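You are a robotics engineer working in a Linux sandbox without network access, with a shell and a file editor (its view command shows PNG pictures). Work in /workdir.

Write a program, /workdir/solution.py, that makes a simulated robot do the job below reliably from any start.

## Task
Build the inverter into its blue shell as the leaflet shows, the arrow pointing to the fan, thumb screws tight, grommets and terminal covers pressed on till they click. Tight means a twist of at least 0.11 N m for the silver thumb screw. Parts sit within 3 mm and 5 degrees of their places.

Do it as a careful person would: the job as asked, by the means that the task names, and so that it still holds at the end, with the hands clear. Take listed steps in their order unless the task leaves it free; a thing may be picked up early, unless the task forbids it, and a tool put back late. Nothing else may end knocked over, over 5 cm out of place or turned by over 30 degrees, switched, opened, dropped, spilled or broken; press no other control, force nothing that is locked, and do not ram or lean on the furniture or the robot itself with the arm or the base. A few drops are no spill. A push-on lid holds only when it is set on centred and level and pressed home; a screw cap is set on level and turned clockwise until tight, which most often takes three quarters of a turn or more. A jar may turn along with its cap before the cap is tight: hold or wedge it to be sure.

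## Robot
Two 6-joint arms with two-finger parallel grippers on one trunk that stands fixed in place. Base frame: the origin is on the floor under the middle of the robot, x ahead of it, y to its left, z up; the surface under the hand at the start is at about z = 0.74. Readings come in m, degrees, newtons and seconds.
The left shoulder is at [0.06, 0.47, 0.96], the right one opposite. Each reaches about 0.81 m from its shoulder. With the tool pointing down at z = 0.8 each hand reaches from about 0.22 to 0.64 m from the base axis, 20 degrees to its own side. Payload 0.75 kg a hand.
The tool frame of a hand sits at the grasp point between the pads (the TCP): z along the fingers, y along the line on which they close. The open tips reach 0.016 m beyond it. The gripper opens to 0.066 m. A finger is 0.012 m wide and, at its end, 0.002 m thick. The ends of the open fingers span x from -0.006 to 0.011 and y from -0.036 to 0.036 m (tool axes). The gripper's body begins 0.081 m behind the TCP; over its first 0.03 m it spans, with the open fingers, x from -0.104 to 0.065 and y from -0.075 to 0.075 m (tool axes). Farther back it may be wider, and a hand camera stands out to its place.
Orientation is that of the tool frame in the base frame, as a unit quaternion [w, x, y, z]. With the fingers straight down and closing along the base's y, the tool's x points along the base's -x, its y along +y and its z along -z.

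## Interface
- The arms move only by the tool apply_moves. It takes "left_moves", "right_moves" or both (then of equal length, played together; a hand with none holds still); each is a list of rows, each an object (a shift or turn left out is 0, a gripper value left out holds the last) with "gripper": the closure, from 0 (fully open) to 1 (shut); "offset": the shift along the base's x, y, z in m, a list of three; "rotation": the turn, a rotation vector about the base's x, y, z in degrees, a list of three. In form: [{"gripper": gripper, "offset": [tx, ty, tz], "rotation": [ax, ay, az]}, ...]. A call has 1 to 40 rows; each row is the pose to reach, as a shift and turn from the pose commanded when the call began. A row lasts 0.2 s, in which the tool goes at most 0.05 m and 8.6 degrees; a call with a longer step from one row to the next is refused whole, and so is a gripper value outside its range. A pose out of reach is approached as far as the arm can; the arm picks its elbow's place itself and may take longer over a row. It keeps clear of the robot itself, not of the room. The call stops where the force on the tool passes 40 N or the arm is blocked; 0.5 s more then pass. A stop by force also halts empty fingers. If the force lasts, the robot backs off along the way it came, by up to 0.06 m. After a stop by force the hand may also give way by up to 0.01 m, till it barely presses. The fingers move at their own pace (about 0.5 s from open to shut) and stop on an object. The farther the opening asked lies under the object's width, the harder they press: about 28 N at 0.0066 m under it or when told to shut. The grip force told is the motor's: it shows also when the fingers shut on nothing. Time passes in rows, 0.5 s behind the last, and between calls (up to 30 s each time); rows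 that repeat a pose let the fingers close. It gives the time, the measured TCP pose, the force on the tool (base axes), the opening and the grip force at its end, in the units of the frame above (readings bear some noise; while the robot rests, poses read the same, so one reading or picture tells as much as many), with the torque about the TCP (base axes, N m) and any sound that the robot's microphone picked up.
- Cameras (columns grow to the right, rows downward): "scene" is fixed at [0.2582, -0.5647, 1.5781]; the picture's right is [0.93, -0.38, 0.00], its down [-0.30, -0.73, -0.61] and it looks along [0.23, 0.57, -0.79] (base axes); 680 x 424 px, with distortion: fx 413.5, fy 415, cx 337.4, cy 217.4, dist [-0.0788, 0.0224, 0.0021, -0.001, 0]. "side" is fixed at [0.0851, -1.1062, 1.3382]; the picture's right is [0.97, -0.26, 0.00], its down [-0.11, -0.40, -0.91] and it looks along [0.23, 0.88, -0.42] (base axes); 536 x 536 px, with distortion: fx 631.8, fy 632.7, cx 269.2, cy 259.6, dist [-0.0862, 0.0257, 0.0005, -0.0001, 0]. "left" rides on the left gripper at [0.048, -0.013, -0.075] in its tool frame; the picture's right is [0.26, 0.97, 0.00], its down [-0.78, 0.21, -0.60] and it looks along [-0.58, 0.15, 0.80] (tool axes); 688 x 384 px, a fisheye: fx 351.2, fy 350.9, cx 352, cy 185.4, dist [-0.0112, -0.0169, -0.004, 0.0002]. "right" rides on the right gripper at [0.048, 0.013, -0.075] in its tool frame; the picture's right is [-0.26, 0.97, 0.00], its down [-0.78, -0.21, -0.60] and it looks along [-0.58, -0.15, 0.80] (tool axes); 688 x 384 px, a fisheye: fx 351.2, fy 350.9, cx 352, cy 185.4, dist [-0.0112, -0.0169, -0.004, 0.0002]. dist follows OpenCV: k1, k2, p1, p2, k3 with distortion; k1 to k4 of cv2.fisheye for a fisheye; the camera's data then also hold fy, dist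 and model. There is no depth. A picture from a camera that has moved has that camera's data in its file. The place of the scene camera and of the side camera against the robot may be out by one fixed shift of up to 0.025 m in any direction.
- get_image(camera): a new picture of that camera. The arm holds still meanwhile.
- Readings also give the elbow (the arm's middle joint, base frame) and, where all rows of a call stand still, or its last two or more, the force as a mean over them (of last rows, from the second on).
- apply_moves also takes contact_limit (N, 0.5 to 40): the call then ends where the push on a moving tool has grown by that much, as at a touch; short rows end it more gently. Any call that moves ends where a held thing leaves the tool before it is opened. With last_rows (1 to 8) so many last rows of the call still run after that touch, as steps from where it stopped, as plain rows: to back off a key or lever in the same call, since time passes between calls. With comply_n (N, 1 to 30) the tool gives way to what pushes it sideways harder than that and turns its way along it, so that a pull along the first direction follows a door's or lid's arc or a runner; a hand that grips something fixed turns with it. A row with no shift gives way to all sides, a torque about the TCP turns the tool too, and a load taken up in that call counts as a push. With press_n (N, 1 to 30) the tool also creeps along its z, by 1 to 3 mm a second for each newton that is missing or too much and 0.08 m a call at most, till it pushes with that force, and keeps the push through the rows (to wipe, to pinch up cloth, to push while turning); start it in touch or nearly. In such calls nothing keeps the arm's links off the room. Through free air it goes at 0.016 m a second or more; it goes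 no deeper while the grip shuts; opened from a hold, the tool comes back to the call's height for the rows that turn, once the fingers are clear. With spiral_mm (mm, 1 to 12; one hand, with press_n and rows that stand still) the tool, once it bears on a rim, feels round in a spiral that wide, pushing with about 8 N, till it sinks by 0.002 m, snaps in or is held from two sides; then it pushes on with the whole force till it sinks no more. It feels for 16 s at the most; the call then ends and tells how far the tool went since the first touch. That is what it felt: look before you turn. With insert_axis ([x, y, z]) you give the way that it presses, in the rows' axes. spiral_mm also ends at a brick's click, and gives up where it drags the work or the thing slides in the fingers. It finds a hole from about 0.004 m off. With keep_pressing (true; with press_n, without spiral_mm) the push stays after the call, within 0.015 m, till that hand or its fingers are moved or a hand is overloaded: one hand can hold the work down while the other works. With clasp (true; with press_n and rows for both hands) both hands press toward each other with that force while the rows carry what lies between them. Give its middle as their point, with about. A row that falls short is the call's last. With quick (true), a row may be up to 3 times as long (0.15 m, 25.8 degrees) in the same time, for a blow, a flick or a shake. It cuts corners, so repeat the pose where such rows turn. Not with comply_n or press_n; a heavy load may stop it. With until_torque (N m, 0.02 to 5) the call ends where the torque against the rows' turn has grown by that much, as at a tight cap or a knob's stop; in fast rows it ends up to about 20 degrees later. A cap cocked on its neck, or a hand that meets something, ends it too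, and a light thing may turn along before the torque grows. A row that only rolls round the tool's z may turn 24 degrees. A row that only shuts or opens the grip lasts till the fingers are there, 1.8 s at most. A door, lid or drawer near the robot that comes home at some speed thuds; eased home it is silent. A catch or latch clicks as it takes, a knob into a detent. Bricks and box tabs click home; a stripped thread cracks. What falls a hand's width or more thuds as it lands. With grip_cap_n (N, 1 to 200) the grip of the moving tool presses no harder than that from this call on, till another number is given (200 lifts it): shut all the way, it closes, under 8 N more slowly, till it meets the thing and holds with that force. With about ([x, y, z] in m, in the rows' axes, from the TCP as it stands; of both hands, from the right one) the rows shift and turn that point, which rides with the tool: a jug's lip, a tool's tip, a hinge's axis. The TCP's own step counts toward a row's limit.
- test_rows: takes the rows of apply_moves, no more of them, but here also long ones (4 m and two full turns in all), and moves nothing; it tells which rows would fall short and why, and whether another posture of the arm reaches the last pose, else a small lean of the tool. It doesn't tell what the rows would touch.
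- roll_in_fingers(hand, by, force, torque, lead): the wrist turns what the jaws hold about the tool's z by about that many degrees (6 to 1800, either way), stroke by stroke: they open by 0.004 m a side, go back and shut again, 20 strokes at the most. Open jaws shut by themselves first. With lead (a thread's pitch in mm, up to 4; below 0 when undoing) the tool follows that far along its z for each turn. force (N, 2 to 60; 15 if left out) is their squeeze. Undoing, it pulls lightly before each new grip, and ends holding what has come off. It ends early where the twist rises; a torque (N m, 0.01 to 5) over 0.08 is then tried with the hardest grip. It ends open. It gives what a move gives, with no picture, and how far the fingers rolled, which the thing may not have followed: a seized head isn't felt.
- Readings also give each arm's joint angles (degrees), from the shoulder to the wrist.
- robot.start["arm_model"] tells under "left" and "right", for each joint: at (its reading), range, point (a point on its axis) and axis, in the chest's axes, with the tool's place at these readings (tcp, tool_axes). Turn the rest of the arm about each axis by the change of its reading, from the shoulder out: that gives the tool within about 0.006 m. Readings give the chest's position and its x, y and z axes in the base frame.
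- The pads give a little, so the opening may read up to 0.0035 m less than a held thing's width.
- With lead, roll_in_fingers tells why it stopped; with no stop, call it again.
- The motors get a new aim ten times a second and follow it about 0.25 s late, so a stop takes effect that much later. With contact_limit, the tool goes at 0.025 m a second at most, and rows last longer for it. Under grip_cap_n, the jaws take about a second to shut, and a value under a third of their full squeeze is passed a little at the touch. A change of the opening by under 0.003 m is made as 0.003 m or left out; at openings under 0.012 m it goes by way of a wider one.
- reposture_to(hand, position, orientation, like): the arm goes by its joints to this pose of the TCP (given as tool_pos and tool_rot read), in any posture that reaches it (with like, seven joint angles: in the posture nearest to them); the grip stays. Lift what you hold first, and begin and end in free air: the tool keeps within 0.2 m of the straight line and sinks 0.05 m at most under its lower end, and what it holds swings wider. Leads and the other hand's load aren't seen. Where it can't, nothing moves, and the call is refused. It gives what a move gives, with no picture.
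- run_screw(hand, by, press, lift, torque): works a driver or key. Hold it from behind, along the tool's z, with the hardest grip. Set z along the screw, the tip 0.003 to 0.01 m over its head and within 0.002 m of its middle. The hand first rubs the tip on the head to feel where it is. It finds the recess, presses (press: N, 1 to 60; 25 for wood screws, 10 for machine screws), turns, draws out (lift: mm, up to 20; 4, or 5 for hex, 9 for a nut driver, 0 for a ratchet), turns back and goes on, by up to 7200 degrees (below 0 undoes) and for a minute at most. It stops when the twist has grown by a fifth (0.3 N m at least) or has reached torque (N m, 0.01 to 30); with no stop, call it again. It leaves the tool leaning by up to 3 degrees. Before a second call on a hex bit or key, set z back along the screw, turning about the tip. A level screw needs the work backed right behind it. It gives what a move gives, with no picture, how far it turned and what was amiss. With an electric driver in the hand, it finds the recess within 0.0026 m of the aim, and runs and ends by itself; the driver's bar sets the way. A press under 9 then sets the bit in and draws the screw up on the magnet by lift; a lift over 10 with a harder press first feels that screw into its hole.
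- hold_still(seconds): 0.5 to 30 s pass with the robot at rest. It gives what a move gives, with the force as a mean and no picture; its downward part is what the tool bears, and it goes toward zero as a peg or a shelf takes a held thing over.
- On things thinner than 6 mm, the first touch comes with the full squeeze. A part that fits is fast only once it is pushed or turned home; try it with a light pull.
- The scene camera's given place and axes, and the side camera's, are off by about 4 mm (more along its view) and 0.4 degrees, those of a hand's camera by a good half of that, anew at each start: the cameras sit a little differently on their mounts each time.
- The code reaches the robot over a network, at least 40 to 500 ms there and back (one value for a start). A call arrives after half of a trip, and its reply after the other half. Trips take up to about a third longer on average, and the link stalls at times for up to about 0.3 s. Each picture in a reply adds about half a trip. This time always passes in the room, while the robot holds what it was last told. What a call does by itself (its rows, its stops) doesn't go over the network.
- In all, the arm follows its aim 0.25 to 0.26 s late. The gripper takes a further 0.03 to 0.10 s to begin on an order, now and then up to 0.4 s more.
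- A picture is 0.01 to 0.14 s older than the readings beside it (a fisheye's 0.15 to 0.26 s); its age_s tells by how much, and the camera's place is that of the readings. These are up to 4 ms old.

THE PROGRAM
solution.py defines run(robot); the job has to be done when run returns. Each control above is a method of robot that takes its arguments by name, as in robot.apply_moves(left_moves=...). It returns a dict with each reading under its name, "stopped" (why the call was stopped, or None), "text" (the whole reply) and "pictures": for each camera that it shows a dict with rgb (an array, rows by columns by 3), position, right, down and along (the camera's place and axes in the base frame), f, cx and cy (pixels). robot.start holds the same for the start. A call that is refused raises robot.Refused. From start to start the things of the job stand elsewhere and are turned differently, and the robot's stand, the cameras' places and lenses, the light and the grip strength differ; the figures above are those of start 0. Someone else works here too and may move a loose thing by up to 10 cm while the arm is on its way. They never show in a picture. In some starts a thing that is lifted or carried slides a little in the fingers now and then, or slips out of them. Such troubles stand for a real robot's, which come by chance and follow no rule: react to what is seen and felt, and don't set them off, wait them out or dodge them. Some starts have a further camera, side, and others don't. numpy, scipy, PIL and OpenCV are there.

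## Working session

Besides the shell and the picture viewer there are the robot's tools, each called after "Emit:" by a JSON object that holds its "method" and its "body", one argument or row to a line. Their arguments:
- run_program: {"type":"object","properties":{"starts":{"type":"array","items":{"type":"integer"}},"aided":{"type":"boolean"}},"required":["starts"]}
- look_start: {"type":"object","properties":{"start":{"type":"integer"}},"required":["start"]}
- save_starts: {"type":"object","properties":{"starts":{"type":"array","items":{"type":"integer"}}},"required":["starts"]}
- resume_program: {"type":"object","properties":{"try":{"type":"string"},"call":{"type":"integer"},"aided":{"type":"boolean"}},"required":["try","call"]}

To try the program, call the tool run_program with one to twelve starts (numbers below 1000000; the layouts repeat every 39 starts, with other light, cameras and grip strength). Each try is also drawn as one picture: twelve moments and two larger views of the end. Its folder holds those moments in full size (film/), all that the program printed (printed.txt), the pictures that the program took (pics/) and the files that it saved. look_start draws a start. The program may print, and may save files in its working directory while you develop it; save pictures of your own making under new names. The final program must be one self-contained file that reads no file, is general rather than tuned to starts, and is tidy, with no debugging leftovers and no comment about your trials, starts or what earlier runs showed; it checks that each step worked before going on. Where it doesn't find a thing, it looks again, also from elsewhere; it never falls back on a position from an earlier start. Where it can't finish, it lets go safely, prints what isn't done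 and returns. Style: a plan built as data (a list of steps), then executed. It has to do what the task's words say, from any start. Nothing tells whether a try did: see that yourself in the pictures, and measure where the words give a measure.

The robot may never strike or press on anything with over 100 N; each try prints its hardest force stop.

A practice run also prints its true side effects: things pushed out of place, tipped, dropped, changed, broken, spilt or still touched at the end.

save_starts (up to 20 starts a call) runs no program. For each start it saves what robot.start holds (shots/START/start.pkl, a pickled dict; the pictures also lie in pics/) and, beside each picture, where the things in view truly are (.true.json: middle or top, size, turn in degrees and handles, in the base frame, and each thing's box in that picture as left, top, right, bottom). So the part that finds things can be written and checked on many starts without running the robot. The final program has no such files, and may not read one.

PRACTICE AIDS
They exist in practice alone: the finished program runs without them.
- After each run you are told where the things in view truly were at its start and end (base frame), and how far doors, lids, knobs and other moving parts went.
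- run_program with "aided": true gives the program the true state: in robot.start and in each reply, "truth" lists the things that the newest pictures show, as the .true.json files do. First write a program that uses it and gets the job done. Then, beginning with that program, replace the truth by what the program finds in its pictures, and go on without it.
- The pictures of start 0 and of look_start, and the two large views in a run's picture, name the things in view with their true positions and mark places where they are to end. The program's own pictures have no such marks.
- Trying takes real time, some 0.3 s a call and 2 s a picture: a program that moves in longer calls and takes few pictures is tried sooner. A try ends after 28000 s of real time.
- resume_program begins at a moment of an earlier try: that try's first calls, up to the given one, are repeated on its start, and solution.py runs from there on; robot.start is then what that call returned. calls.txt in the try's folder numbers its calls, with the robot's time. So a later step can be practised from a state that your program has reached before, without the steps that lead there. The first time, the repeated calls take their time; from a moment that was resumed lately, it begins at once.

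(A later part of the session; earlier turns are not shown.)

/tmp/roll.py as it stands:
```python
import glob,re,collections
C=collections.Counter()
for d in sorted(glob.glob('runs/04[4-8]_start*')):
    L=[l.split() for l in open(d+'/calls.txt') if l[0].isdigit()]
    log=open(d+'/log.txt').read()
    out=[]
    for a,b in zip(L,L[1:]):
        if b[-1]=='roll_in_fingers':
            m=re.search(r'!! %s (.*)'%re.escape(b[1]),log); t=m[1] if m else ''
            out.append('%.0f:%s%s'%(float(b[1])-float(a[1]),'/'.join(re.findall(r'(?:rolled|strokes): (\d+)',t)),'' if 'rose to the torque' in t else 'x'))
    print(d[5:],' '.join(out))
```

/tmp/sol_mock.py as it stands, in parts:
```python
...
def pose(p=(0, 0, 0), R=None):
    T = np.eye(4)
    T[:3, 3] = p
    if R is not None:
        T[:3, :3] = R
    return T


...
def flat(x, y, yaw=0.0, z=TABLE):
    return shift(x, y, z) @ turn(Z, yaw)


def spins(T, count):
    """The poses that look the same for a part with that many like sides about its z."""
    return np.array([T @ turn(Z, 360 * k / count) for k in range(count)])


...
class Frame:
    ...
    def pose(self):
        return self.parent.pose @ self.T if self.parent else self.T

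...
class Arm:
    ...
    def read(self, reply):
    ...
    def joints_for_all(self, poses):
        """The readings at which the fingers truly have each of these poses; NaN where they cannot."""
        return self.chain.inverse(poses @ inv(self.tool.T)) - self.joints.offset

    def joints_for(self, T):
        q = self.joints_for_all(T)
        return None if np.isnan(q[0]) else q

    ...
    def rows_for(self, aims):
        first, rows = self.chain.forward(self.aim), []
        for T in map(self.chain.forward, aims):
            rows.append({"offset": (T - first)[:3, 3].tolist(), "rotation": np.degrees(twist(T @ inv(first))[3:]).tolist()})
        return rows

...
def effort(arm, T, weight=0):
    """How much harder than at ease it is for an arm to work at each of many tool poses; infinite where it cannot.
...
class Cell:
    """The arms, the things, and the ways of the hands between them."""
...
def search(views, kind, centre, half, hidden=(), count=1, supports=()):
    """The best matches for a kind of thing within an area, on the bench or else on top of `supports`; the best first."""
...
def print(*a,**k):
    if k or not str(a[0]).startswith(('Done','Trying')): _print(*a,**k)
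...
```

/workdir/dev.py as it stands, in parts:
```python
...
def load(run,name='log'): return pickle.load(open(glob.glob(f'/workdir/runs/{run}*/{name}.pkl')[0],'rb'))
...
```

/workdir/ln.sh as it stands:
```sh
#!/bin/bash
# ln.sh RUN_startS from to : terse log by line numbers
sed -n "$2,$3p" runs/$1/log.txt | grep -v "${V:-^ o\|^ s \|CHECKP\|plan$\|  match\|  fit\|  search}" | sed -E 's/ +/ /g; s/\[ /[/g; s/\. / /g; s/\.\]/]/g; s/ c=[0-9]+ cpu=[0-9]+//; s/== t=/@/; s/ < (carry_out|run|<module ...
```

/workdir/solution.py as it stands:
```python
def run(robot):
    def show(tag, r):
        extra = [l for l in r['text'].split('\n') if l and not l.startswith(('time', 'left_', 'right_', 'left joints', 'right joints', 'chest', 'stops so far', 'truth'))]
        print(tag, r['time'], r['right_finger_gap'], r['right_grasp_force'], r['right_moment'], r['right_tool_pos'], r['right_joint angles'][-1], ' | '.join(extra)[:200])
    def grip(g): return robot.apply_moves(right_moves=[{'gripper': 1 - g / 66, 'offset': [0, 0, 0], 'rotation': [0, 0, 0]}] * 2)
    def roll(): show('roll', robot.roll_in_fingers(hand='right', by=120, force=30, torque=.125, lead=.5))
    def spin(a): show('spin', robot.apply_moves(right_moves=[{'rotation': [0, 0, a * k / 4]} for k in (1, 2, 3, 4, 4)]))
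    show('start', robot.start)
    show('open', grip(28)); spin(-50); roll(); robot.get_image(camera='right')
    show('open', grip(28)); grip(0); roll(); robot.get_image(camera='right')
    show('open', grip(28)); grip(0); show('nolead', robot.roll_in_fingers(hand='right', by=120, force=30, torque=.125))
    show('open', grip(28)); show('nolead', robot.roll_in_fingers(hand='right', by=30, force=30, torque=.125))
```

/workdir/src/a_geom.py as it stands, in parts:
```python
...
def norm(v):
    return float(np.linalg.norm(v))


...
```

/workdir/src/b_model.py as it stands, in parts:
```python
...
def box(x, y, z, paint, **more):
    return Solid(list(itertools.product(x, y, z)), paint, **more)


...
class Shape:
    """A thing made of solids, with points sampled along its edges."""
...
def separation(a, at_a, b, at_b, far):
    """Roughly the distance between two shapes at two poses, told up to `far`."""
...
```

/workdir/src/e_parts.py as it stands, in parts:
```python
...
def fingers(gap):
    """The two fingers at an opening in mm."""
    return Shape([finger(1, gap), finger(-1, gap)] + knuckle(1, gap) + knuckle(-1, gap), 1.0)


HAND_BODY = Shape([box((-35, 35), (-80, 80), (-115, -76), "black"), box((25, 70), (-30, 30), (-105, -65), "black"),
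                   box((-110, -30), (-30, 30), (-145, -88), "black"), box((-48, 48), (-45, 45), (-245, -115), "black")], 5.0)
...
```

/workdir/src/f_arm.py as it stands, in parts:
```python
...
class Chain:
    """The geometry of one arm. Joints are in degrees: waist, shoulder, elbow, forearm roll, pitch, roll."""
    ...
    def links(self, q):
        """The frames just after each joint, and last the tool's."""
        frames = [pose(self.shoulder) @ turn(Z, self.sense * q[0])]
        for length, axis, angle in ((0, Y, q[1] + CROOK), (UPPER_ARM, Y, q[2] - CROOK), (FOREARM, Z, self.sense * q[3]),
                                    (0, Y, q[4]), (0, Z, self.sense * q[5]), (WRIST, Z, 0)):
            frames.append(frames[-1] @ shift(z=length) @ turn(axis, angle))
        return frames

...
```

```bash
cd /workdir && python /tmp/roll.py; W=230 ./ln.sh 048_start120 795 886
```

```text
044_start43 
044_start49 11:7/2 12:5/2 15:50/2 12:5/2
044_start54 
044_start56 13:29/2 13:33/2 26:110/3x 12:13/2
044_start60 12:20/2 14:44/2 11:5/2 12:30/2
044_start62 52:25/1x 12:20/2 11:13/2 11:0/2
044_start66 12:13/2 12:20/2 11:0/2 14:21/2
044_start68 12:0/2 13:24/2 12:11/2 14:55/2
044_start70 26:20/2 12:16/2 12:0/2 11:12/2
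044_start73 12:25/2 17:5/2 11:0/2 12:20/2
044_start75 12:21/2 11:0/2 12:15/2 13:32/2
044_start76 11:13/2 18:37/2 13:38/2 16:0/2
045_start56 
046_start66 
047_start101 11:13/2 16:35/1x 14:29/2 12:20/2 13:33/2
047_start103 
047_start104 12:0/2 12:15/2 13:20/2 14:28/2
047_start107 13:21/2 11:15/2 31:5/2 11:5/2
047_start114 11:8/2 51:91/2x 16:5/2 12:5/2 12:5/2
047_start115 
047_start82 11:13/2 13:32/2 11:15/2 15:57/2
047_start84 12:16/2 15:39/2 11:15/2 24:29/2
047_start88 
047_start91 
047_start95 13:20/2 12:5/2 12:30/2
047_start99 
048_start117 46:0/2 46:25/2 7:120/2x 7:120/2x 12:20/2 13:25/2 12:15/2
048_start118 12:8/2 11:0/2 14:46/2 14:33/2
048_start119 12:15/2 12:11/2 11:0/2 29:120/4x 12:0/2
048_start120 11:12/2 12:5/2 14:26/2 12:0/2
048_start122 24:43/2 11:0/2 12:13/2 18:35/2
048_start124 12:20/2 12:20/2 12:5/2 11:0/2
048_start125 22:30/2 11:0/2
048_start126 12:18/2 12:25/2 13:21/2 11:12/2
048_start128 12:0/2 13:21/2 20:46/2 11:12/2
048_start129 11:0/2 12:25/2 12:20/2
048_start131 11:12/2 12:20/2 16:64/2 13:18/2
048_start133 12:5/2 14:59/2 12:21/2 13:26/2
@2261 bring red to seat [371.6 17.6 785.6] q [69.4 49.4 73.9 -50.3 56.1 100.4]
@2269 take low[502 45 776] y0 t0 left tilt -22 w 41.6 q [50.5 53 53.9 -21.6 58.8 57.5]
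 shut 41.6 [0.5 -0.2 0.5 -0.2 -0.3 0.2] low[502 45 776] y0 t0 true[503 42 769] y0 t0
 entered 0.0155 [-1.4 -0.5 13.5 -0.1 -0.2 -0.4] F [0.1 0.4 -2.5] gap 17.8
 sunk True [-0.1 -0.2 7.5 -0.2 -0.1 0 ] F [1.3 4.4 -1.9] gap 17.8
 !! 2307.9 left hand out of reach, approached as far as the arm can: row 1 (row 1: the arm would meet the other arm; short by 0.017 m and 2.0 degrees)
 TROUBLE ("the left hand was kept back by the robot's own limits",) @ play < press < push_on
 press 25 5/7:3.1 False
 !! 2313.5 left hand out of reach, approached as far as the arm can: row 1 (row 1: the arm can't take that pose from this posture; short by 0.0 m and 3.0 degrees)
 TROUBLE ("the left hand was kept back by the robot's own limits",) @ play < grip < steadied < __exit__ < push_on
 located low[502 45 776] y0 t0 -> low[501 45 776] y1 t0 true[502 41 769] y0 t0
 result red True [-0.1 0 0.8 -0.8 0 0 ] TO[298.9 -298.9 -35.5] y0 t0
@2334 poke red
@2345 take low[502 45 776] y1 t0 left tilt -42 w 41.6 q [52.1 53.9 59.8 -48.2 46.1 78.3]
 shut 41.6 [-0.5 -0.5 -0.1 -0.4 0.2 0.2] low[502 45 776] y1 t0 true[502 41 769] y0 t0
 !! 2368.3 right hand out of reach, approached as far as the arm can: row 1 (row 1: the arm would meet the other arm; short by 0.011 m and 1.0 degrees)
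 TROUBLE ("the right hand was kept back by the robot's own limits",) @ play < spy < push < press < poke < press_home
 press 60 3/4:0.9 False
 !! 2377.2 right hand out of reach, approached as far as the arm can: row 1 (row 1: the arm would meet the other arm; short by 0.015 m and 1.0 degrees)
 TROUBLE ("the right hand was kept back by the robot's own limits",) @ play < steer < glide < draw_back < poke < press_home
 !! REFUSED reposture_to it found no way there; nothing moved
 TROUBLE ('the right hand has no free way',) @ route < go < park < clear_away
 TROUBLE ('the right hand has no free way',) @ route < go < park < travel < look_at < locate_case
 result red True [-0.1 0 0.1 -0.7 0 0 ] TO[299.9 -299.9 -35.5] y0 t0
@2378 poke red
@2390 take low[501 45 776] y1 t0 left tilt 42 w 41.6 q [52.6 53.6 61.5 -49.3 45.4 -99.8]
 shut 41.6 [0.4 -0.5 -0.4 -0.1 0 -0.1] low[501 45 776] y1 t0 true[501 42 769] y0 t0
 !! 2417.2 right hand out of reach, approached as far as the arm can: row 1 (row 1: the arm would meet the other arm; short by 0.014 m and 1.0 degrees)
 TROUBLE ("the right hand was kept back by the robot's own limits",) @ play < spy < push < press < poke < press_home
 press 60 7/8:1.0 7/9:1.2 False
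 !! 2425.3 right hand out of reach, approached as far as the arm can: row 1 (row 1: the arm would meet the other arm; short by 0.02 m and 2.0 degrees)
 TROUBLE ("the right hand was kept back by the robot's own limits",) @ play < steer < glide < draw_back < poke < press_home
 !! REFUSED reposture_to it found no way there; nothing moved
 !! REFUSED reposture_to it found no way there; nothing moved
 !! REFUSED reposture_to it found no way there; nothing moved
 !! REFUSED reposture_to it found no way there; nothing moved
 !! REFUSED reposture_to it found no way there; nothing moved
 !! REFUSED reposture_to it found no way there; nothing moved
 !! REFUSED reposture_to it found no way there; nothing moved
 !! REFUSED reposture_to it found no way there; nothing moved
 !! REFUSED reposture_to it found no way there; nothing moved
FAILED red cover enough
 !! REFUSED reposture_to it found no way there; nothing moved
 !! REFUSED reposture_to it found no way there; nothing moved
STEP red cover 2425
@2425 take blk[672 -278 749] y0 t0 right tilt 45 w 18.8 q [4.8 58.8 64.4 60.3 44.2 85.1]
 !! REFUSED reposture_to it found no way there; nothing moved
 !! REFUSED reposture_to it found no way there; nothing moved
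 !! REFUSED reposture_to it found no way there; nothing moved
 !! REFUSED reposture_to it found no way there; nothing moved
 !! REFUSED reposture_to it found no way there; nothing moved
 !! REFUSED reposture_to it found no way there; nothing moved
 !! REFUSED reposture_to it found no way there; nothing moved
 !! REFUSED reposture_to it found no way there; nothing moved
 !! REFUSED reposture_to it found no way there; nothing moved
 !! REFUSED reposture_to it found no way there; nothing moved
 !! REFUSED reposture_to it found no way there; nothing moved
 !! REFUSED reposture_to it found no way there; nothing moved
 !! REFUSED reposture_to it found no way there; nothing moved
 !! REFUSED reposture_to it found no way there; nothing moved
 !! REFUSED reposture_to it found no way there; nothing moved
 !! REFUSED reposture_to it found no way there; nothing moved
FAILED black cover enough
 !! REFUSED reposture_to it found no way there; nothing moved
```

```bash
cd /workdir && cat build.py; grep -n "HAND_BODY\s*=\|HAND_BULK\s*=\|^DECK" -A4 src/*.py; grep -n "^def \|^[A-Z_, ]* = " src/a_geom.py src/b_model.py; cat src/m_stance.py
```

```text
import sys,glob
"""build.py [extra files]: concatenates src/*.py (all, or those before the letter given as -x) and extras into solution.py"""
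args=sys.argv[1:]; upto='z'
if args and args[0].startswith('-'): upto=args.pop(0)[1]
s=''.join(open(f).read() for f in sorted(glob.glob('/workdir/src/*.py')) if f.split('/')[-1][0]<=upto)
for a in args: s+='\n\n'+open(a).read()
if args: s='import os; os.environ["OMP_NUM_THREADS"]=os.environ["OPENBLAS_NUM_THREADS"]="1"\n'+s
open('/workdir/solution.py','w').write(s); compile(s,'solution.py','exec'); print(len(s.splitlines()),'lines')
src/e_parts.py:30:HAND_BODY = Shape([box((-35, 35), (-80, 80), (-115, -76), "black"), box((25, 70), (-30, 30), (-105, -65), "black"),
src/e_parts.py-31-                   box((-110, -30), (-30, 30), (-145, -88), "black"), box((-48, 48), (-45, 45), (-245, -115), "black")], 5.0)
src/e_parts.py:32:HAND_BULK = np.array([(-0.11, 0, -0.116, 1), (0.05, 0, -0.085, 1), (0, 0.06, -0.095, 1), (0, -0.06, -0.095, 1), (0, 0, -0.22, 1)]).T
src/e_parts.py:33:DECK = Shape([box((-100, 189), (-700, 700), (768, 830), "black")]
src/e_parts.py-34-             + [lathe((60, y, 0), [(830, 110), (905, 110), (1000, 70)], "black", sides=8) for y in (470, -470)], 10.0)
src/e_parts.py-35-
src/e_parts.py-36-
src/e_parts.py-37-# ---------------------------------------------------------------- the parts (own frames, mm)
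src/a_geom.py:16:MM = 0.001
src/a_geom.py:17:TABLE = 0.74
src/a_geom.py:18:X, Y, Z = np.eye(3)
src/a_geom.py:39:def pose(p=(0, 0, 0), R=None):
src/a_geom.py:40:    T = np.eye(4)
src/a_geom.py:47:def shift(x=0.0, y=0.0, z=0.0):
src/a_geom.py:51:def turn(axis, degrees):
src/a_geom.py:53:    K = skew(axis)
src/a_geom.py:57:def skew(v):
src/a_geom.py:61:def inv(T):
src/a_geom.py:65:def apply(T, points):
src/a_geom.py:69:def twist(T):
src/a_geom.py:74:def untwist(v):
src/a_geom.py:78:def unit(v):
src/a_geom.py:82:def norm(v):
src/a_geom.py:86:def angle_between(a, b):
src/a_geom.py:90:def gap_between(A, B):
src/a_geom.py:96:def heading(v):
src/a_geom.py:100:def wrap(degrees):
src/a_geom.py:104:def flat(x, y, yaw=0.0, z=TABLE):
src/a_geom.py:108:def spins(T, count):
src/a_geom.py:113:def blend(A, B, t):
src/a_geom.py:118:def adjoint(T):
src/a_geom.py:123:def doubt(mm, degrees):
src/a_geom.py:128:def carried(T, covariance):
src/b_model.py:23:def box(x, y, z, paint, **more):
src/b_model.py:27:def lathe(centre, profile, paint, axis=2, sides=24, **more):
src/b_model.py:112:def joined(things):
src/b_model.py:118:def separation(a, at_a, b, at_b, far):
src/b_model.py:123:            P = apply(T, one.probes)
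src/b_model.py:124:            P = P[((P > other.low - far) & (P < other.high + far)).all(axis=1)]


# ---------------------------------------------------------------- choosing where the case stands

Move = namedtuple("Move", "cost sweep leg")  # sweep: the poses that the case passes through on this leg
UPPER_SEAT = shift(z=0.03)
FIN_GRASPS = [g._replace(T=UPPER_SEAT @ g.T) for x in (0, -45, 45)
              for g in pinches((x, 0, 42), (Y, -Y), 41.6, 8, (0, 22, -22, 42, -42), 14, abs(x) / 150)]
WALL_GRASPS = [g for x, y in ((-27, -44.5), (36, 44.5), (42, 44.5))
               for g in pinches((x, y, 29.6), (Y, -Y), 3, 12, (0, 22, -22, 42, -42), cost=abs(x) / 150)]
END_GRASPS = [g for x in (0, -62, 62) for y in (-44.5, 44.5) for g in pinches((x, y, 29.6), (Y, -Y), 3, 12, (0, 25, -25, 45, -45), cost=abs(x) / 100)]
NEVER = 50.0  # the cost of what cannot be done


def levelled(T):
    return flat(T[0, 3], T[1, 3], heading(T[:3, 0]))


def free_seats(cell, step):
    return [seat for seat in step.seats if not any(t.seat is seat for t in cell.things)]


def loose(cell, kind):
    return [t for t in cell.all(kind) if t.seat is None]


def built_before(kind):
    """The shapes and poses that make up the case when the turn of a kind of part comes."""
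    steps = itertools.takewhile(lambda step: step.kind is not kind, PLAN)
    return [(LOWER.shape, np.eye(4))] + [(step.kind.shape, seat) for step in steps for seat in step.seats]


def finishing(cell, step, poses):
    """What it costs to make a step's part fast in each of many poses."""
    if step.finish is None:
        return np.zeros(len(poses))
    return np.min([reach_costs(cell, [step.finish], poses @ spin) for spin in spins(np.eye(4), 3)], axis=(0, 2, 3))


def tightness(clearance):
    return np.where(clearance < 0.008, np.inf, np.maximum(0, 1 - clearance / 0.025))


def strides(A, B):
    """How much of a move it is from each of many poses on the bench to another."""
    turned = np.arccos(np.clip((A[..., :2, 0] * B[..., :2, 0]).sum(axis=-1), -1, 1))
    return np.hypot(np.linalg.norm((A - B)[..., :2, 3], axis=-1) / 0.2, turned)


class Slides:
    """The ways of dragging the case, as a graph with a node for each stance and for each grasp that is within reach there."""

    def __init__(self, poses, neighbours, cost, hindrance):
        self.count = count = len(poses)
        usable = (cost < 3.5) & np.isfinite(hindrance)[:, None]
        stance, column = np.nonzero(usable)
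        self.stance, self.column = np.r_[np.arange(count), stance], np.r_[np.full(count, -1), column]
        node = count - 1 + np.cumsum(usable).reshape(usable.shape)
        (a, b), source = neighbours, len(self.stance)
        pair, k = np.nonzero(usable[a] & usable[b])
        toll = strides(poses[a], poses[b])[pair] * (1 + 0.6 * cost[a[pair], k] + 0.3 * hindrance[a[pair]])
        edges = [(node[a[pair], k], node[b[pair], k], toll), (stance, node[usable], cost[usable] / 2),
                 (node[usable], stance, 2 + cost[usable] / 2), (np.full(count, source), np.arange(count), np.ones(count))]
        start, end, weight = map(np.concatenate, zip(*edges))
        self.graph = coo_matrix((weight + 1e-6, (start, end)), (source + 1,) * 2).tocsr()

    def costs(self, prices):
        """The least cost from each stance, given a price for ending at each."""
        self.graph.data[-self.count:] = prices + 1e-6
        far, self.next = dijkstra(self.graph, indices=len(self.stance), return_predecessors=True, limit=prices.min() + 2 * NEVER)
        return far[:self.count]

    def first_leg(self):
        """The arm and grasp, and the stances, of the first leg from the last stance under the latest prices."""
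        nodes = [self.next[self.count - 1]]
        while nodes[-1] >= self.count:
            nodes.append(self.next[nodes[-1]])
        return self.column[nodes[0]], self.stance[nodes[:-1]]


class Stances:
    """The poses in which the case has room on the bench, and what the steps of the job cost in each.

    `barred` lists steps with poses of the case in which there turned out to be no way to do them.
    """

    def __init__(self, cell):
        self.cell, self.tables, self.barred = cell, {}, []
        grid = np.arange(0.3, 0.66, 0.01), np.arange(-0.36, 0.37, 0.02), np.arange(0, 360, 15)
        poses = level_poses(*grid)
        clearance = Floor([(t.shape, t.pose) for t in cell.things if not t.kind.grasps and not t.lost] + cell.bounds).clearance(LOWER.shape, poses)
        free = np.isfinite(tightness(clearance))
        self.grid, self.tight = poses[free], tightness(clearance[free])
        index = np.where(free, np.cumsum(free) - 1, -1).reshape([len(g) for g in grid])
        index = np.pad(index, ((1, 1), (1, 1), (0, 0)), constant_values=-1)
        ways = [way for way in itertools.product((-1, 0, 1), repeat=3) if 0 < np.abs(way).sum() < 3]
        pairs = np.hstack([(index.ravel(), np.roll(index, way, (0, 1, 2)).ravel()) for way in ways])
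        self.neighbours = pairs[:, (pairs >= 0).all(axis=0)]
        self.handles = {kind: [g._replace(cost=g.cost + c) for g in grasps if (c := crowding(g, np.eye(4), built_before(kind))) < 2]
                        for kind, grasps in ((BOARD, END_GRASPS), (UPPER, WALL_GRASPS), (BLACK_COVER, FIN_GRASPS))}

    def table(self, key, costs):
        """Costs at all stances and, in a last row, where the case stands now."""
        if key not in self.tables:
            self.tables[key] = costs(self.grid)
        return np.vstack([self.tables[key], costs(self.poses[-1:])])

    def grasping(self, grasps):
        return self.table(id(grasps), lambda poses: reach_costs(self.cell, grasps, poses).reshape(len(poses), -1))

    def filling(self, step, seat):
        """What filling a seat costs at each stance, for each arm and grasp."""
        def costs(poses):
            cost = np.full((len(poses), 2, len(step.kind.grasps)), np.inf)
            for at, k, snug in step.fitting[id(seat)]:
                stops = [at] + [at @ shift(z=step.entry.heights[0] + step.entry.hover)] * step.entry.level
                reach = np.max([reach_costs(self.cell, [step.kind.grasps[k]], poses @ stop)[..., 0] for stop in stops], axis=0)
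                cost[..., k] = np.minimum(cost[..., k], snug + reach)
            return cost + finishing(self.cell, step, poses @ seat)[:, None, None]

        if not step.entry.level:
            return self.table(id(seat), costs)
        holding = self.grasping(FIN_GRASPS).reshape(len(self.poses), 2, -1).min(axis=2)[:, ::-1]
        return self.table(id(seat), costs) + (holding / 2 + thrusting(self.cell, self.poses @ seat))[..., None]

    def move(self, steps, stuck):
        """The move of the case that best serves the steps to come, or None if it had better stay.

        The steps are gone through backwards, to find what the rest of the job costs from each stance, later moves included.
        """
        cell, case, here = self.cell, self.cell.one(LOWER), len(self.grid)
        self.poses = np.vstack([self.grid, levelled(case.pose)[None]])
        near = np.flatnonzero(strides(self.grid, self.poses[here]) < 0.25)
        neighbours = np.hstack([self.neighbours, (near, np.full(len(near), here))])
        later, hindrance, handles, radius = 0, np.r_[self.tight, 0], None, np.r_[np.full(here, 0.3), 0.12]
        for step in steps[::-1]:
            parts, seats = loose(cell, step.kind), free_seats(cell, step)
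            barred = sum((NEVER * (strides(self.poses, T) < radius) for failed, T in self.barred if failed is step), 0 * radius)
            for part in parts:
                if part in stuck:
                    hindrance[:-1] += np.where(under(part.middle[None], self.grid, 0.015)[:, 0], np.inf, 0)
                    barred += NEVER * in_the_way(cell, part.middle[None], self.poses)[:, 0]
                elif part.kind.small:
                    hindrance[:-1] += 1.5 * in_the_way(cell, part.middle[None], self.grid)[:, 0]
                elif part.parent is None:
                    hindrance[:-1] += tightness(Floor([(part.shape, part.pose)]).clearance(LOWER.shape, self.grid))
            handles = self.handles.get(step.kind, handles)
            slides = Slides(self.poses, neighbours, self.grasping(handles), hindrance)
            lifts = self.grasping(LOWER.grasps).reshape(here + 1, 2, -1).min(axis=2) + (0 if step.light else np.inf)
            held = Relay(cell, parts, resting_sites(cell, parts)).holds(vetted=step is steps[0])
            costs = [np.minimum((self.filling(step, seat) + held).min(axis=(1, 2)), NEVER) for seat in seats]
            onward = {(): later}
            for left in (c for n in range(len(seats)) for c in itertools.combinations(range(len(seats)), n + 1)):
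                value = np.min([costs[k] + onward[tuple(j for j in left if j != k)] for k in left], axis=0) + barred * (len(left) == 1)
                prices = value + hindrance
                landed = (prices[:, None] + lifts).min(axis=0)
                lifted = 2 + (lifts + np.minimum(landed, landed[::-1] + 2 + lifts.sum(axis=1).min())).min(axis=1)
                dragged = slides.costs(np.minimum(prices, lifted)) + 1.5 * step.light + step.unsteady * (len(left) == len(step.seats))
                later = onward[left] = np.minimum(value, np.minimum(lifted, dragged))
        if lifted[here] < min(value[here] - 0.3, dragged[here]):
            move, dragged = self.lift(prices[:-1]), slides.costs(prices) + 1.5
            if move and move.cost < min(value[here], dragged[here] + 2):
                return move
        if dragged[here] > value[here] - 0.3:
            return None
        column, path = slides.first_leg()
        arm, k = divmod(column, len(handles))
        site = Site(self.poses[path[-1]], 0, cell.bench, None, LOWER.rests[0])
        return Move(dragged[here], self.poses[path], Leg(case, cell.arms[arm], handles[k], self.poses[here], site, site.T))

    def lift(self, prices):
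        """The best way to carry the case to a stance."""
        cell, case = self.cell, self.cell.one(LOWER)
        best = np.argsort(prices + self.grasping(LOWER.grasps)[:-1].min(axis=1))[:400]
        sites = resting_sites(cell, [case])
        goals = [Site(T, np.inf, cell.bench, FLAT_ENTRY, LOWER.rests[0]) for T in self.grid[best]]
        cost, legs = Relay(cell, [case], sites + goals).way(np.r_[np.full(len(sites), np.inf), prices[best] + 1.2])
        return Move(cost, np.array([leg.place for leg in legs]), legs[0]) if legs else None
```

```bash
cd /workdir && cat > exp/meet.py <<'EOF'
import pickle,time
def run(robot):
    cell=Cell(robot); rng=np.random.default_rng(1); out=[]; t0=time.time()
    step=PLAN[-1]
    while len(out)<260 and time.time()-t0<420:
        at=flat(rng.uniform(.36,.58),rng.uniform(-.15,.15),rng.uniform(0,360)); side=rng.integers(2); arm=cell.arms[side]; helper=arm.partner
        seat=at@PLAN[-1-rng.integers(2)].seats[0]
        ways=list(RED_COVER.grasps)+list(RED_COVER.pokes)
        T=spins(seat,24)[rng.integers(24)]@ways[rng.integers(len(ways))].T
        H=at@FIN_GRASPS[rng.integers(len(FIN_GRASPS))].T
        if effort(arm,T)>3 or effort(helper,H)>3: continue
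        axis=seat[:3,2]
        qs=np.array([arm.joints_for_all(pose(h*axis)@T) for h in np.arange(.09,-.125,-.008)])
        if np.isnan(qs[:16]).any(): continue
        qs=qs[:np.argmax(np.r_[np.isnan(qs[:,0]),True])]
        h=helper.joints_for(H)
        A=list(np.linspace(arm.q,qs[0],13)[1:])+list(qs); B=list(np.linspace(helper.q,h,13)[1:])+[h]*len(qs)
        try: r=robot.test_rows(**{arm.side+'_moves':arm.rows_for(A),helper.side+'_moves':helper.rows_for(B)}); text=r['text']
        except robot.Refused as e: text='REFUSED '+str(e)
        out.append((arm.side,np.array(A),np.array(B),text))
        if len(out)<4: print(text[:700])
    pickle.dump(out,open('meet.pkl','wb')); print(len(out))
EOF
python build.py exp/meet.py
```

```text
3188 lines
```

Emit:
{"method": "run_program", "body": {
  "starts": [120],
  "aided": true
}}

```text
start 120: the program ran to its end; ended at 50 s after 260 calls; force stops 0; side effects: none; picture: runs/051_start120/film.png
truly, at the start (base frame, m): blue lower shell middle [0.501, 0.026, 0.769], turned 30.0 degrees; pale green insulating liner middle [0.475, 0.295, 0.758], turned -90.0 degrees; tested circuit board middle [0.325, 0.265, 0.764], turned -176.0 degrees; pink thermal pad middle [0.559, 0.298, 0.758], turned -78.0 degrees; blue finned upper shell middle [0.356, -0.426, 0.761], turned 63.0 degrees; black fan end middle [0.52, -0.199, 0.771], turned 180.0 degrees; black outlet end middle [0.52, -0.27, 0.77], turned 0.0 degrees; black rubber grommet middle [0.323, -0.156, 0.749], turned -159.0 degrees; silver thumb screw middle [0.588, 0.191, 0.747], turned -175.0 degrees; black rubber grommet middle [0.6, 0.237, 0.749], turned -117.0 degrees; silver thumb screw middle [0.328, -0.22, 0.747], turned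 125.0 degrees; black rubber grommet middle [0.397, -0.202, 0.749], turned -3.0 degrees; silver thumb screw middle [0.604, -0.15, 0.747], turned 39.0 degrees; black rubber grommet middle [0.516, 0.181, 0.749], turned -179.0 degrees; silver thumb screw middle [0.364, -0.127, 0.747], turned 143.0 degrees; black terminal cover middle [0.67, -0.285, 0.749], turned 90.0 degrees
truly, at the end (base frame, m): blue lower shell middle [0.501, 0.026, 0.769], turned 30.0 degrees; pale green insulating liner middle [0.475, 0.295, 0.758], turned -90.0 degrees; tested circuit board middle [0.325, 0.265, 0.764], turned -176.0 degrees; pink thermal pad middle [0.559, 0.298, 0.758], turned -78.0 degrees; blue finned upper shell middle [0.356, -0.426, 0.761], turned 63.0 degrees; black fan end middle [0.52, -0.199, 0.771], turned 180.0 degrees; black outlet end middle [0.52, -0.27, 0.77], turned 0.0 degrees; black rubber grommet middle [0.323, -0.156, 0.749], turned -159.0 degrees; silver thumb screw middle [0.588, 0.191, 0.747], turned -175.0 degrees; black rubber grommet middle [0.6, 0.237, 0.749], turned -117.0 degrees; silver thumb screw middle [0.328, -0.22, 0.747], turned 125.0 degrees; black rubber grommet middle [0.397, -0.202, 0.749], turned -3.0 degrees; silver thumb screw middle [0.604, -0.15, 0.747], turned 39.0 degrees; black rubber grommet middle [0.516, 0.181, 0.749], turned -179.0 degrees; silver thumb screw middle [0.364, -0.127, 0.747], turned 143.0 degrees; black terminal cover middle [0.67, -0.285, 0.749], turned 90.0 degrees
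every row is in reach
every row is in reach
right hand would fall short: row 36, 37, 38, 39 (row 36: the arm would meet the other arm; short by 0.005 m and 0.0 degrees; another posture of the arm reaches the last pose)
260
```

```bash
cd /workdir && cat > /tmp/meet.py <<'EOF'
import pickle,re,numpy as np,collections
exec(open('src/a_geom.py').read()); exec(open('src/f_arm.py').read())
D=pickle.load(open('runs/051_start120/meet.pkl','rb'))
print(collections.Counter(re.sub(r'[\d.]+|(?:\d+, )+','',t)[:150].replace(', ','') for *_,t in D).most_common(12))
C={s:Chain(s) for s in('left','right')}
def pts(side,q):
    L=C[side].links(q); return np.array([L[0][:3,3],L[2][:3,3],L[3][:3,3],L[6][:3,3]])
def seg(a,b,c,d):
    s=np.linspace(0,1,41)[:,None]; P=a+(b-a)*s; Q=c+(d-c)*s; M=np.linalg.norm(P[:,None]-Q,axis=2); i,j=np.unravel_index(M.argmin(),M.shape); return M.min(),i/40,j/40
rows=[]
for side,A,B,t in D:
    other='left' if side=='right' else 'right'
    m=re.search(side+r' hand would fall short: row (\d+)[^(]*\(row \d+: the arm would meet the other arm; short by ([\d.]+)',t)
    if m and int(m[1])>13 and other+' hand' not in t:
        k=int(m[1])-1; q=A[k]+(A[k-1]-A[k])*min(1,float(m[2])/.008); rows.append((1,side,q,B[-1]))
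    elif 'every row' in t: rows+=[(0,side,q,B[-1]) for q in A[12::3]]
pickle.dump(rows,open('/tmp/rows.pkl','wb'))
for hit,side,q,h in rows:
    if not hit: continue
    P=pts(side,q); Q=pts('left' if side=='right' else 'right',h)
    r=[(seg(P[i],P[i+1],Q[j],Q[j+1]),i,j) for i in range(3) for j in range(3)]; r.sort()
    print(side[0],' | '.join(f'{i}{j} {d*1e3:.0f} @{s:.2f},{u:.2f}' for (d,s,u),i,j in r[:3]))
EOF
python /tmp/meet.py
```

```text
[('every row is in reach', 172), ('left hand would fall short: row  (row : the arm would meet the other arm; short by  m and  degrees; another posture of the arm reaches the last pose', 3), ('right hand would fall short: row  (row : the arm would meet the other arm; short by  m and  degrees; another posture of the arm reaches the last pos', 3), ('left hand would fall short: row  (row : joint  at its end ( is at the shoulder); short by  m', 3), ('left hand would fall short: row  (row : the arm would meet the other arm; short by  m and  degrees; another posture of the arm reaches the last po', 3), ('left hand would fall short: row  (row : joint  at its end ( is at the shoulder); short by  m a', 3), ("left hand would fall short: row  (row : the arm would meet the robot's body; short by  m and  degrees; another posture of the arm reaches the last pos", 2), ('right hand would fall short: row  (row : the arm would meet the other arm; short by  m and  degrees; another posture of the arm reaches the last pose)', 2), ('right hand would fall short: row  (row : joint  at its end ( is at the shoulder); short by  m and  degrees; an', 2), ('right hand would fall short: row  (row : the arm would meet the other arm; short by  m and  degrees; another posture of the arm reaches th', 2), ("left hand would fall short: row  (row : the arm would meet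 the robot's body; short by  m and  degrees; another posture of the arm reaches th", 2), ('left hand would fall short: row  (row : the arm would meet the other arm; short by  m and  degrees; another posture of the arm reaches the l', 2)]
r 22 68 @1.00,1.00 | 21 160 @0.33,1.00 | 12 167 @1.00,0.20
r 22 127 @1.00,1.00 | 12 159 @1.00,0.12 | 21 161 @0.03,1.00
l 22 81 @0.25,0.03 | 21 81 @0.23,1.00 | 12 92 @1.00,0.00
l 22 36 @0.90,1.00 | 12 149 @1.00,0.45 | 21 170 @0.23,1.00
l 22 19 @0.82,1.00 | 12 158 @1.00,0.70 | 21 191 @0.47,1.00
l 22 60 @1.00,1.00 | 12 179 @1.00,0.38 | 21 184 @0.33,1.00
l 22 61 @1.00,1.00 | 12 181 @1.00,0.35 | 21 183 @0.30,1.00
r 22 30 @0.88,1.00 | 12 155 @1.00,0.57 | 21 181 @0.33,1.00
l 22 33 @0.93,1.00 | 12 165 @1.00,0.53 | 21 184 @0.35,1.00
l 22 33 @0.93,1.00 | 12 165 @1.00,0.53 | 21 184 @0.35,1.00
l 22 33 @0.88,1.00 | 12 157 @1.00,0.57 | 21 186 @0.28,1.00
r 22 92 @1.00,0.97 | 21 170 @0.35,1.00 | 12 184 @1.00,0.07
r 22 76 @0.93,0.78 | 21 84 @0.17,1.00 | 11 91 @1.00,0.97
r 22 40 @0.97,1.00 | 12 127 @1.00,0.23 | 21 133 @0.10,1.00
l 22 135 @0.47,0.00 | 21 135 @0.47,1.00 | 12 164 @1.00,0.00
l 22 39 @0.90,1.00 | 12 162 @1.00,0.55 | 21 188 @0.30,1.00
l 22 131 @0.33,0.00 | 21 131 @0.33,1.00 | 11 146 @1.00,0.97
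l 22 144 @1.00,0.50 | 21 160 @0.62,1.00 | 11 175 @1.00,0.65
l 22 115 @1.00,0.88 | 21 151 @0.28,1.00 | 11 160 @1.00,0.97
r 22 78 @1.00,1.00 | 21 148 @0.23,1.00 | 12 154 @1.00,0.07
r 22 70 @1.00,1.00 | 12 178 @1.00,0.33 | 21 180 @0.25,0.93
l 22 83 @0.95,0.78 | 21 119 @0.33,1.00 | 12 134 @0.97,0.00
l 11 73 @0.97,0.62 | 21 73 @0.00,0.60 | 22 93 @1.00,0.95
r 22 71 @1.00,0.82 | 21 94 @0.23,1.00 | 12 105 @1.00,0.00
r 22 118 @0.42,0.35 | 21 124 @0.12,1.00 | 12 126 @1.00,0.00
r 22 57 @1.00,1.00 | 12 172 @1.00,0.40 | 21 182 @0.28,1.00
r 22 102 @1.00,0.72 | 21 124 @0.35,1.00 | 12 143 @1.00,0.00
r 22 73 @1.00,1.00 | 12 181 @1.00,0.33 | 21 183 @0.28,1.00
r 22 31 @0.93,1.00 | 12 160 @1.00,0.50 | 21 179 @0.30,1.00
l 22 120 @1.00,0.90 | 21 156 @0.28,1.00 | 11 165 @1.00,0.95
r 22 138 @0.45,0.00 | 21 138 @0.45,1.00 | 11 159 @1.00,0.82
l 22 77 @0.23,0.03 | 21 78 @0.23,1.00 | 12 89 @1.00,0.00
l 22 96 @0.57,0.35 | 21 110 @0.35,1.00 | 12 131 @1.00,0.00
r 22 134 @1.00,0.85 | 21 156 @0.25,1.00 | 12 164 @1.00,0.00
l 22 94 @0.72,0.53 | 21 97 @0.23,1.00 | 12 107 @1.00,0.00
r 22 65 @1.00,1.00 | 21 160 @0.30,1.00 | 12 167 @1.00,0.20
l 22 88 @0.80,0.60 | 21 92 @0.23,1.00 | 12 103 @1.00,0.00
```

```bash
cd /workdir && python build.py >/dev/null && sed -n 105,127p src/b_model.py && sed -n 1,33p src/e_parts.py && cat > /tmp/meet2.py <<'EOF'
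import pickle,numpy as np
from solution import *
rows=pickle.load(open('/tmp/rows.pkl','rb')); C={s:Chain(s) for s in('left','right')}
FORE=Shape([box((-30,30),(-30,30),(-300,0),'black')],6.0)
def pieces(side,q):
    L=C[side].links(q); return [(fingers(66),L[6]),(HAND_BODY,L[6]),(FORE,L[3])]
res=[]
for hit,side,q,h in rows:
    A=pieces(side,q); B=pieces('left' if side=='right' else 'right',h)
    d=np.array([[separation(a,Ta,b,Tb,.08) for b,Tb in B] for a,Ta in A]); res.append((hit,d))
    if hit: print(side[0],(d*1e3).round().astype(int).tolist())
N=np.array([d for hit,d in res if not hit])
for i in range(3): print([np.percentile(N[:,i,j]*1e3,[0,1,5]).round().tolist() for j in range(3)])
for q,h in [([69.4,49.4,73.9,-50.3,56.1,100.4],[50.5,53,53.9,-21.6,58.8,57.5])]:
    A=pieces('right',np.array(q)); B=pieces('left',np.array(h)); print((1e3*np.array([[separation(a,Ta,b,Tb,.08) for b,Tb in B] for a,Ta in A])).round())
EOF
PYTHONPATH=$PYTHONPATH:. python /tmp/meet2.py
```

```text
    def __init__(self, radius, height, hole=False):
        super().__init__([lathe((0, 0, 0), [(height - 0.01, radius), (height, radius)], "any")])
        a = np.radians(np.arange(0, 360, 6))
        self.rim, self.hole = np.c_[radius * np.cos(a), radius * np.sin(a), np.full(len(a), height)] * MM, hole


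def joined(things):
    """The shape that some things make together, in the frame of the first."""
    return Shape([Solid(apply(inv(things[0].pose) @ t.pose, s.corners) / MM, s.paint, s.crease, s.drawn) for t in things for s in t.kind.shape.solids],
                 things[0].shape.spacing / MM)


def separation(a, at_a, b, at_b, far):
    """Roughly the distance between two shapes at two poses, told up to `far`."""
    nearest = far
    if norm(apply(at_a, a.middle) - apply(at_b, b.middle)) < a.radius + b.radius + far:
        for one, other, T in ((a, b, inv(at_b) @ at_a), (b, a, inv(at_a) @ at_b)):
            P = apply(T, one.probes)
            P = P[((P > other.low - far) & (P < other.high + far)).all(axis=1)]
            if len(P):
                nearest = min(nearest, other.depth(P).min())
    return nearest


# ---------------------------------------------------------------- the hand (tool frame, mm)

FINGER_TRAVEL = 66.0


def finger(side, gap, drawn=True):
    corners = [(9, 0, 16), (-0.9, 0, 16), (9, 1.8, 16), (-0.9, 1.8, 16),
               (20, 4.9, -40), (-19.7, 4.9, -40), (21.6, 21, -40), (-5, 21, -40)]
    return Solid([(x, side * (gap / 2 + y), z) for x, y, z in corners], "black", crease=179, drawn=drawn)


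def knuckle(side, gap):
    y = side * (gap / 2 + np.array([6.0, 25.0]))
    root = [(x, side * (gap / 2 + b), z) for x, b, z in
            [(20, 4.9, -38), (-19.5, 4.7, -38), (21.6, 20.6, -38), (-5, 21, -38),
             (23, 6, -55), (-26, 6, -55), (23, 27, -55), (-8, 27, -55),
             (24, 7, -81), (-26, 8, -81), (24, 33, -81), (-8, 33, -81)]]
    return [Solid(root, "black", drawn=False),
            lathe((23, 0, -54), [(y[0], 8.5), (y[1], 9.8)], "black", axis=1, sides=12, drawn=False)]


@cache
def fingers(gap):
    """The two fingers at an opening in mm."""
    return Shape([finger(1, gap), finger(-1, gap)] + knuckle(1, gap) + knuckle(-1, gap), 1.0)


HAND_BODY = Shape([box((-35, 35), (-80, 80), (-115, -76), "black"), box((25, 70), (-30, 30), (-105, -65), "black"),
                   box((-110, -30), (-30, 30), (-145, -88), "black"), box((-48, 48), (-45, 45), (-245, -115), "black")], 5.0)
HAND_BULK = np.array([(-0.11, 0, -0.116, 1), (0.05, 0, -0.085, 1), (0, 0.06, -0.095, 1), (0, -0.06, -0.095, 1), (0, 0, -0.22, 1)]).T
DECK = Shape([box((-100, 189), (-700, 700), (768, 830), "black")]
r [[8, -6, 60], [7, -23, 35], [80, 20, 76]]
r [[50, 23, 80], [4, -14, 27], [80, 39, 80]]
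l [[38, 2, 28], [19, -33, -7], [80, 18, 38]]
l [[16, 11, 80], [-20, -17, 57], [65, 17, 75]]
l [[-2, 17, 80], [5, -19, 52], [80, 12, 80]]
l [[27, 17, 80], [11, -18, 39], [80, 27, 80]]
l [[19, 8, 80], [18, -22, 45], [80, 54, 80]]
r [[4, 32, 80], [-17, -22, 63], [80, 21, 80]]
l [[7, 10, 80], [4, -22, 33], [80, 74, 80]]
l [[7, 10, 80], [4, -22, 24], [80, 80, 80]]
l [[1, 30, 80], [4, -19, 80], [80, 23, 80]]
r [[29, 12, 80], [42, -16, 30], [80, 62, 80]]
r [[20, -19, 48], [15, -36, -8], [80, 14, 23]]
r [[0, -5, 67], [-19, -28, 44], [68, 29, 68]]
l [[73, 5, 69], [80, -27, 7], [80, 46, 75]]
l [[7, 37, 80], [-10, -18, 80], [70, 24, 80]]
l [[80, 14, 56], [48, -24, 15], [80, 41, 79]]
l [[80, 6, 80], [80, 0, 14], [80, 80, 80]]
l [[42, -8, 70], [36, -24, 4], [80, 52, 59]]
r [[20, 3, 80], [9, -27, 44], [80, 34, 75]]
r [[33, 17, 80], [12, -18, 18], [80, 40, 80]]
l [[9, -26, 26], [1, -26, 13], [80, 22, 63]]
l [[26, -3, 58], [18, -13, -23], [80, 32, -6]]
r [[8, -10, 46], [17, -27, -6], [80, 12, 32]]
r [[31, -16, 53], [-8, -27, 37], [80, 25, 70]]
r [[24, 26, 80], [8, -20, 69], [80, 27, 80]]
r [[20, -8, 39], [26, -24, 26], [80, 28, 72]]
r [[32, 12, 80], [12, -23, 38], [80, 63, 80]]
r [[-9, -1, 63], [-9, -23, 52], [80, 38, 80]]
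l [[43, 18, 71], [43, -18, 10], [80, 51, 62]]
r [[80, 6, 47], [80, -24, -8], [80, 50, 70]]
l [[33, -8, 33], [1, -35, -1], [80, 23, 52]]
l [[25, -26, 21], [-10, -35, 10], [80, 28, 54]]
r [[80, 3, 72], [44, -19, 18], [80, 64, 80]]
l [[27, -15, 35], [12, -25, 8], [80, 1, 58]]
r [[20, -4, 73], [15, -25, 35], [80, 18, 80]]
l [[21, -17, 32], [25, -27, 7], [80, 8, 38]]
[[-11.0, -2.0, 15.0], [-27.0, -16.0, 11.0], [36.0, 55.0, 80.0]]
[[-23.0, -3.0, 17.0], [-30.0, -23.0, -10.0], [11.0, 35.0, 59.0]]
[[52.0, 76.0, 80.0], [11.0, 36.0, 58.0], [57.0, 80.0, 80.0]]
[[43. 25. 80.]
 [52. -2. 16.]
 [80. 78. 80.]]
```

```bash
cd /workdir && grep -c "meet the other arm" runs/04[0-9]*/log.txt | grep -v ":0"; grep -h "would meet\|can't take\|at its end" runs/04[4-8]*/log.txt | sed -E 's/^ +!! [0-9.]+ //; s/[0-9.]+/N/g' | cut -c1-170| sort | uniq -c | sort -rn | head; for d in runs/04[478]*; do awk '/bring (red|blk) to seat/{c=1} c&&/  press/{printf "%s:%d%s ", $2, NF-3, substr($NF,1,1)}' $d/log.txt; echo -n "| "; done; W=200 ./ln.sh 048_start125 246 256;  W=200 ./ln.sh 048_start131 1060 1085
```

```text
runs/040_start21/log.txt:2
runs/048_start120/log.txt:5
runs/048_start131/log.txt:2
      5 right hand out of reach, approached as far as the arm can: row N (row N: the arm would meet the other arm; short by N m and N degrees)
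      2 left hand out of reach, approached as far as the arm can: row N (row N: the arm would meet the other arm; short by N m and N degrees)
      1 left hand out of reach, approached as far as the arm can: row N (row N: the arm would meet the robot's body; short by N m and N degrees)
      1 left hand out of reach, approached as far as the arm can: row N (row N: the arm can't take that pose from this posture; short by N m and N degrees)
| 25:5T 25:6T | | | 25:5T 25:5T | 25:4T 25:5T | 25:4T 25:5T | | 25:6T 25:4T | 25:5F 25:3F 25:3F 25:4F | 25:4F 25:4F 25:3F 25:5T 25:5T | 25:6T 25:6T | 25:4T 25:4T | | 25:4T 25:4T | 25:4T 25:5T | 25:5T 25:5T | | 25:4T | | | | 25:4T 25:5T | | 25:4T 25:4T | 25:4T 25:5T | 25:4T 25:5T | 25:1F 60:1F 60:2F | 25:4T 25:5T | 25:4T 25:4T | 25:5T 25:4T | 25:4T 25:4T | 25:4T 25:5T | 25:5T 25:4T | 25:4T 25:4T | 25:5T 25:4T | @671 take gro0[242 243 749] y0 t0 left tilt 0 w 15 q [53.7 17.6 133.6 -4.1 27.5 -38.4]
 !! 684.6 left hand out of reach, approached as far as the arm can: row 1 (row 1: the arm would meet the robot's body; short by 0.003 m and 0.0 degrees)
 TROUBLE ("the left hand was kept back by the robot's own limits",) @ play < nudge < settle < close_in < pick < fetch
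 located low[453 83 770] y1 t0 -> low[452 83 770] y1 t0 true[452 82 769] y0 t0
 shut 41.6 [0.2 -0.1 0.7 0.1 0.2 0 ] low[418 65 776] y106 t0 true[418 70 769] y108 t0
 entered 0.0155 [-1.7 -0.5 14.6 0.5 -0.3 0.4] F [-4.3 -3.9 -1.2] gap 17.8
 rub 2 from 13.3 [-1 -1.2 5.6 0.7 0.3 0.4] F [1.4 2.8 1.1] gap 17.8
 sunk True [-0.4 -1.5 5.5 0.7 0.4 0.3] F [1.4 2.8 1.1] gap 17.8
 !! 3227.5 heard: snap
 !! 3228.5 right hand out of reach, approached as far as the arm can: row 1 (row 1: the arm would meet the other arm; short by 0.013 m and 1.0 degrees)
 TROUBLE ("the right hand was kept back by the robot's own limits",) @ play < spy < push < press < push_on
 press 25 6/9:0.7 17/18:-0.7 24/25:-1.6 28/30:-2.1 True
 !! 3234.8 left hand out of reach, approached as far as the arm can: row 1 (row 1: the arm would meet the other arm; short by 0.033 m and 4.0 degrees)
 TROUBLE ("the left hand was kept back by the robot's own limits",) @ play < steer < glide < draw_back < steadied < __exit__ < push_on
 located low[418 65 776] y106 t0 -> low[405 79 776] y106 t0 true[405 83 769] y107 t0
STEP red cover 3251
@3251 take blk[375 -330 750] y0 t0 right tilt 45 w 18.8 q [6.6 42.6 101.3 30.1 68.8 28 ]
```

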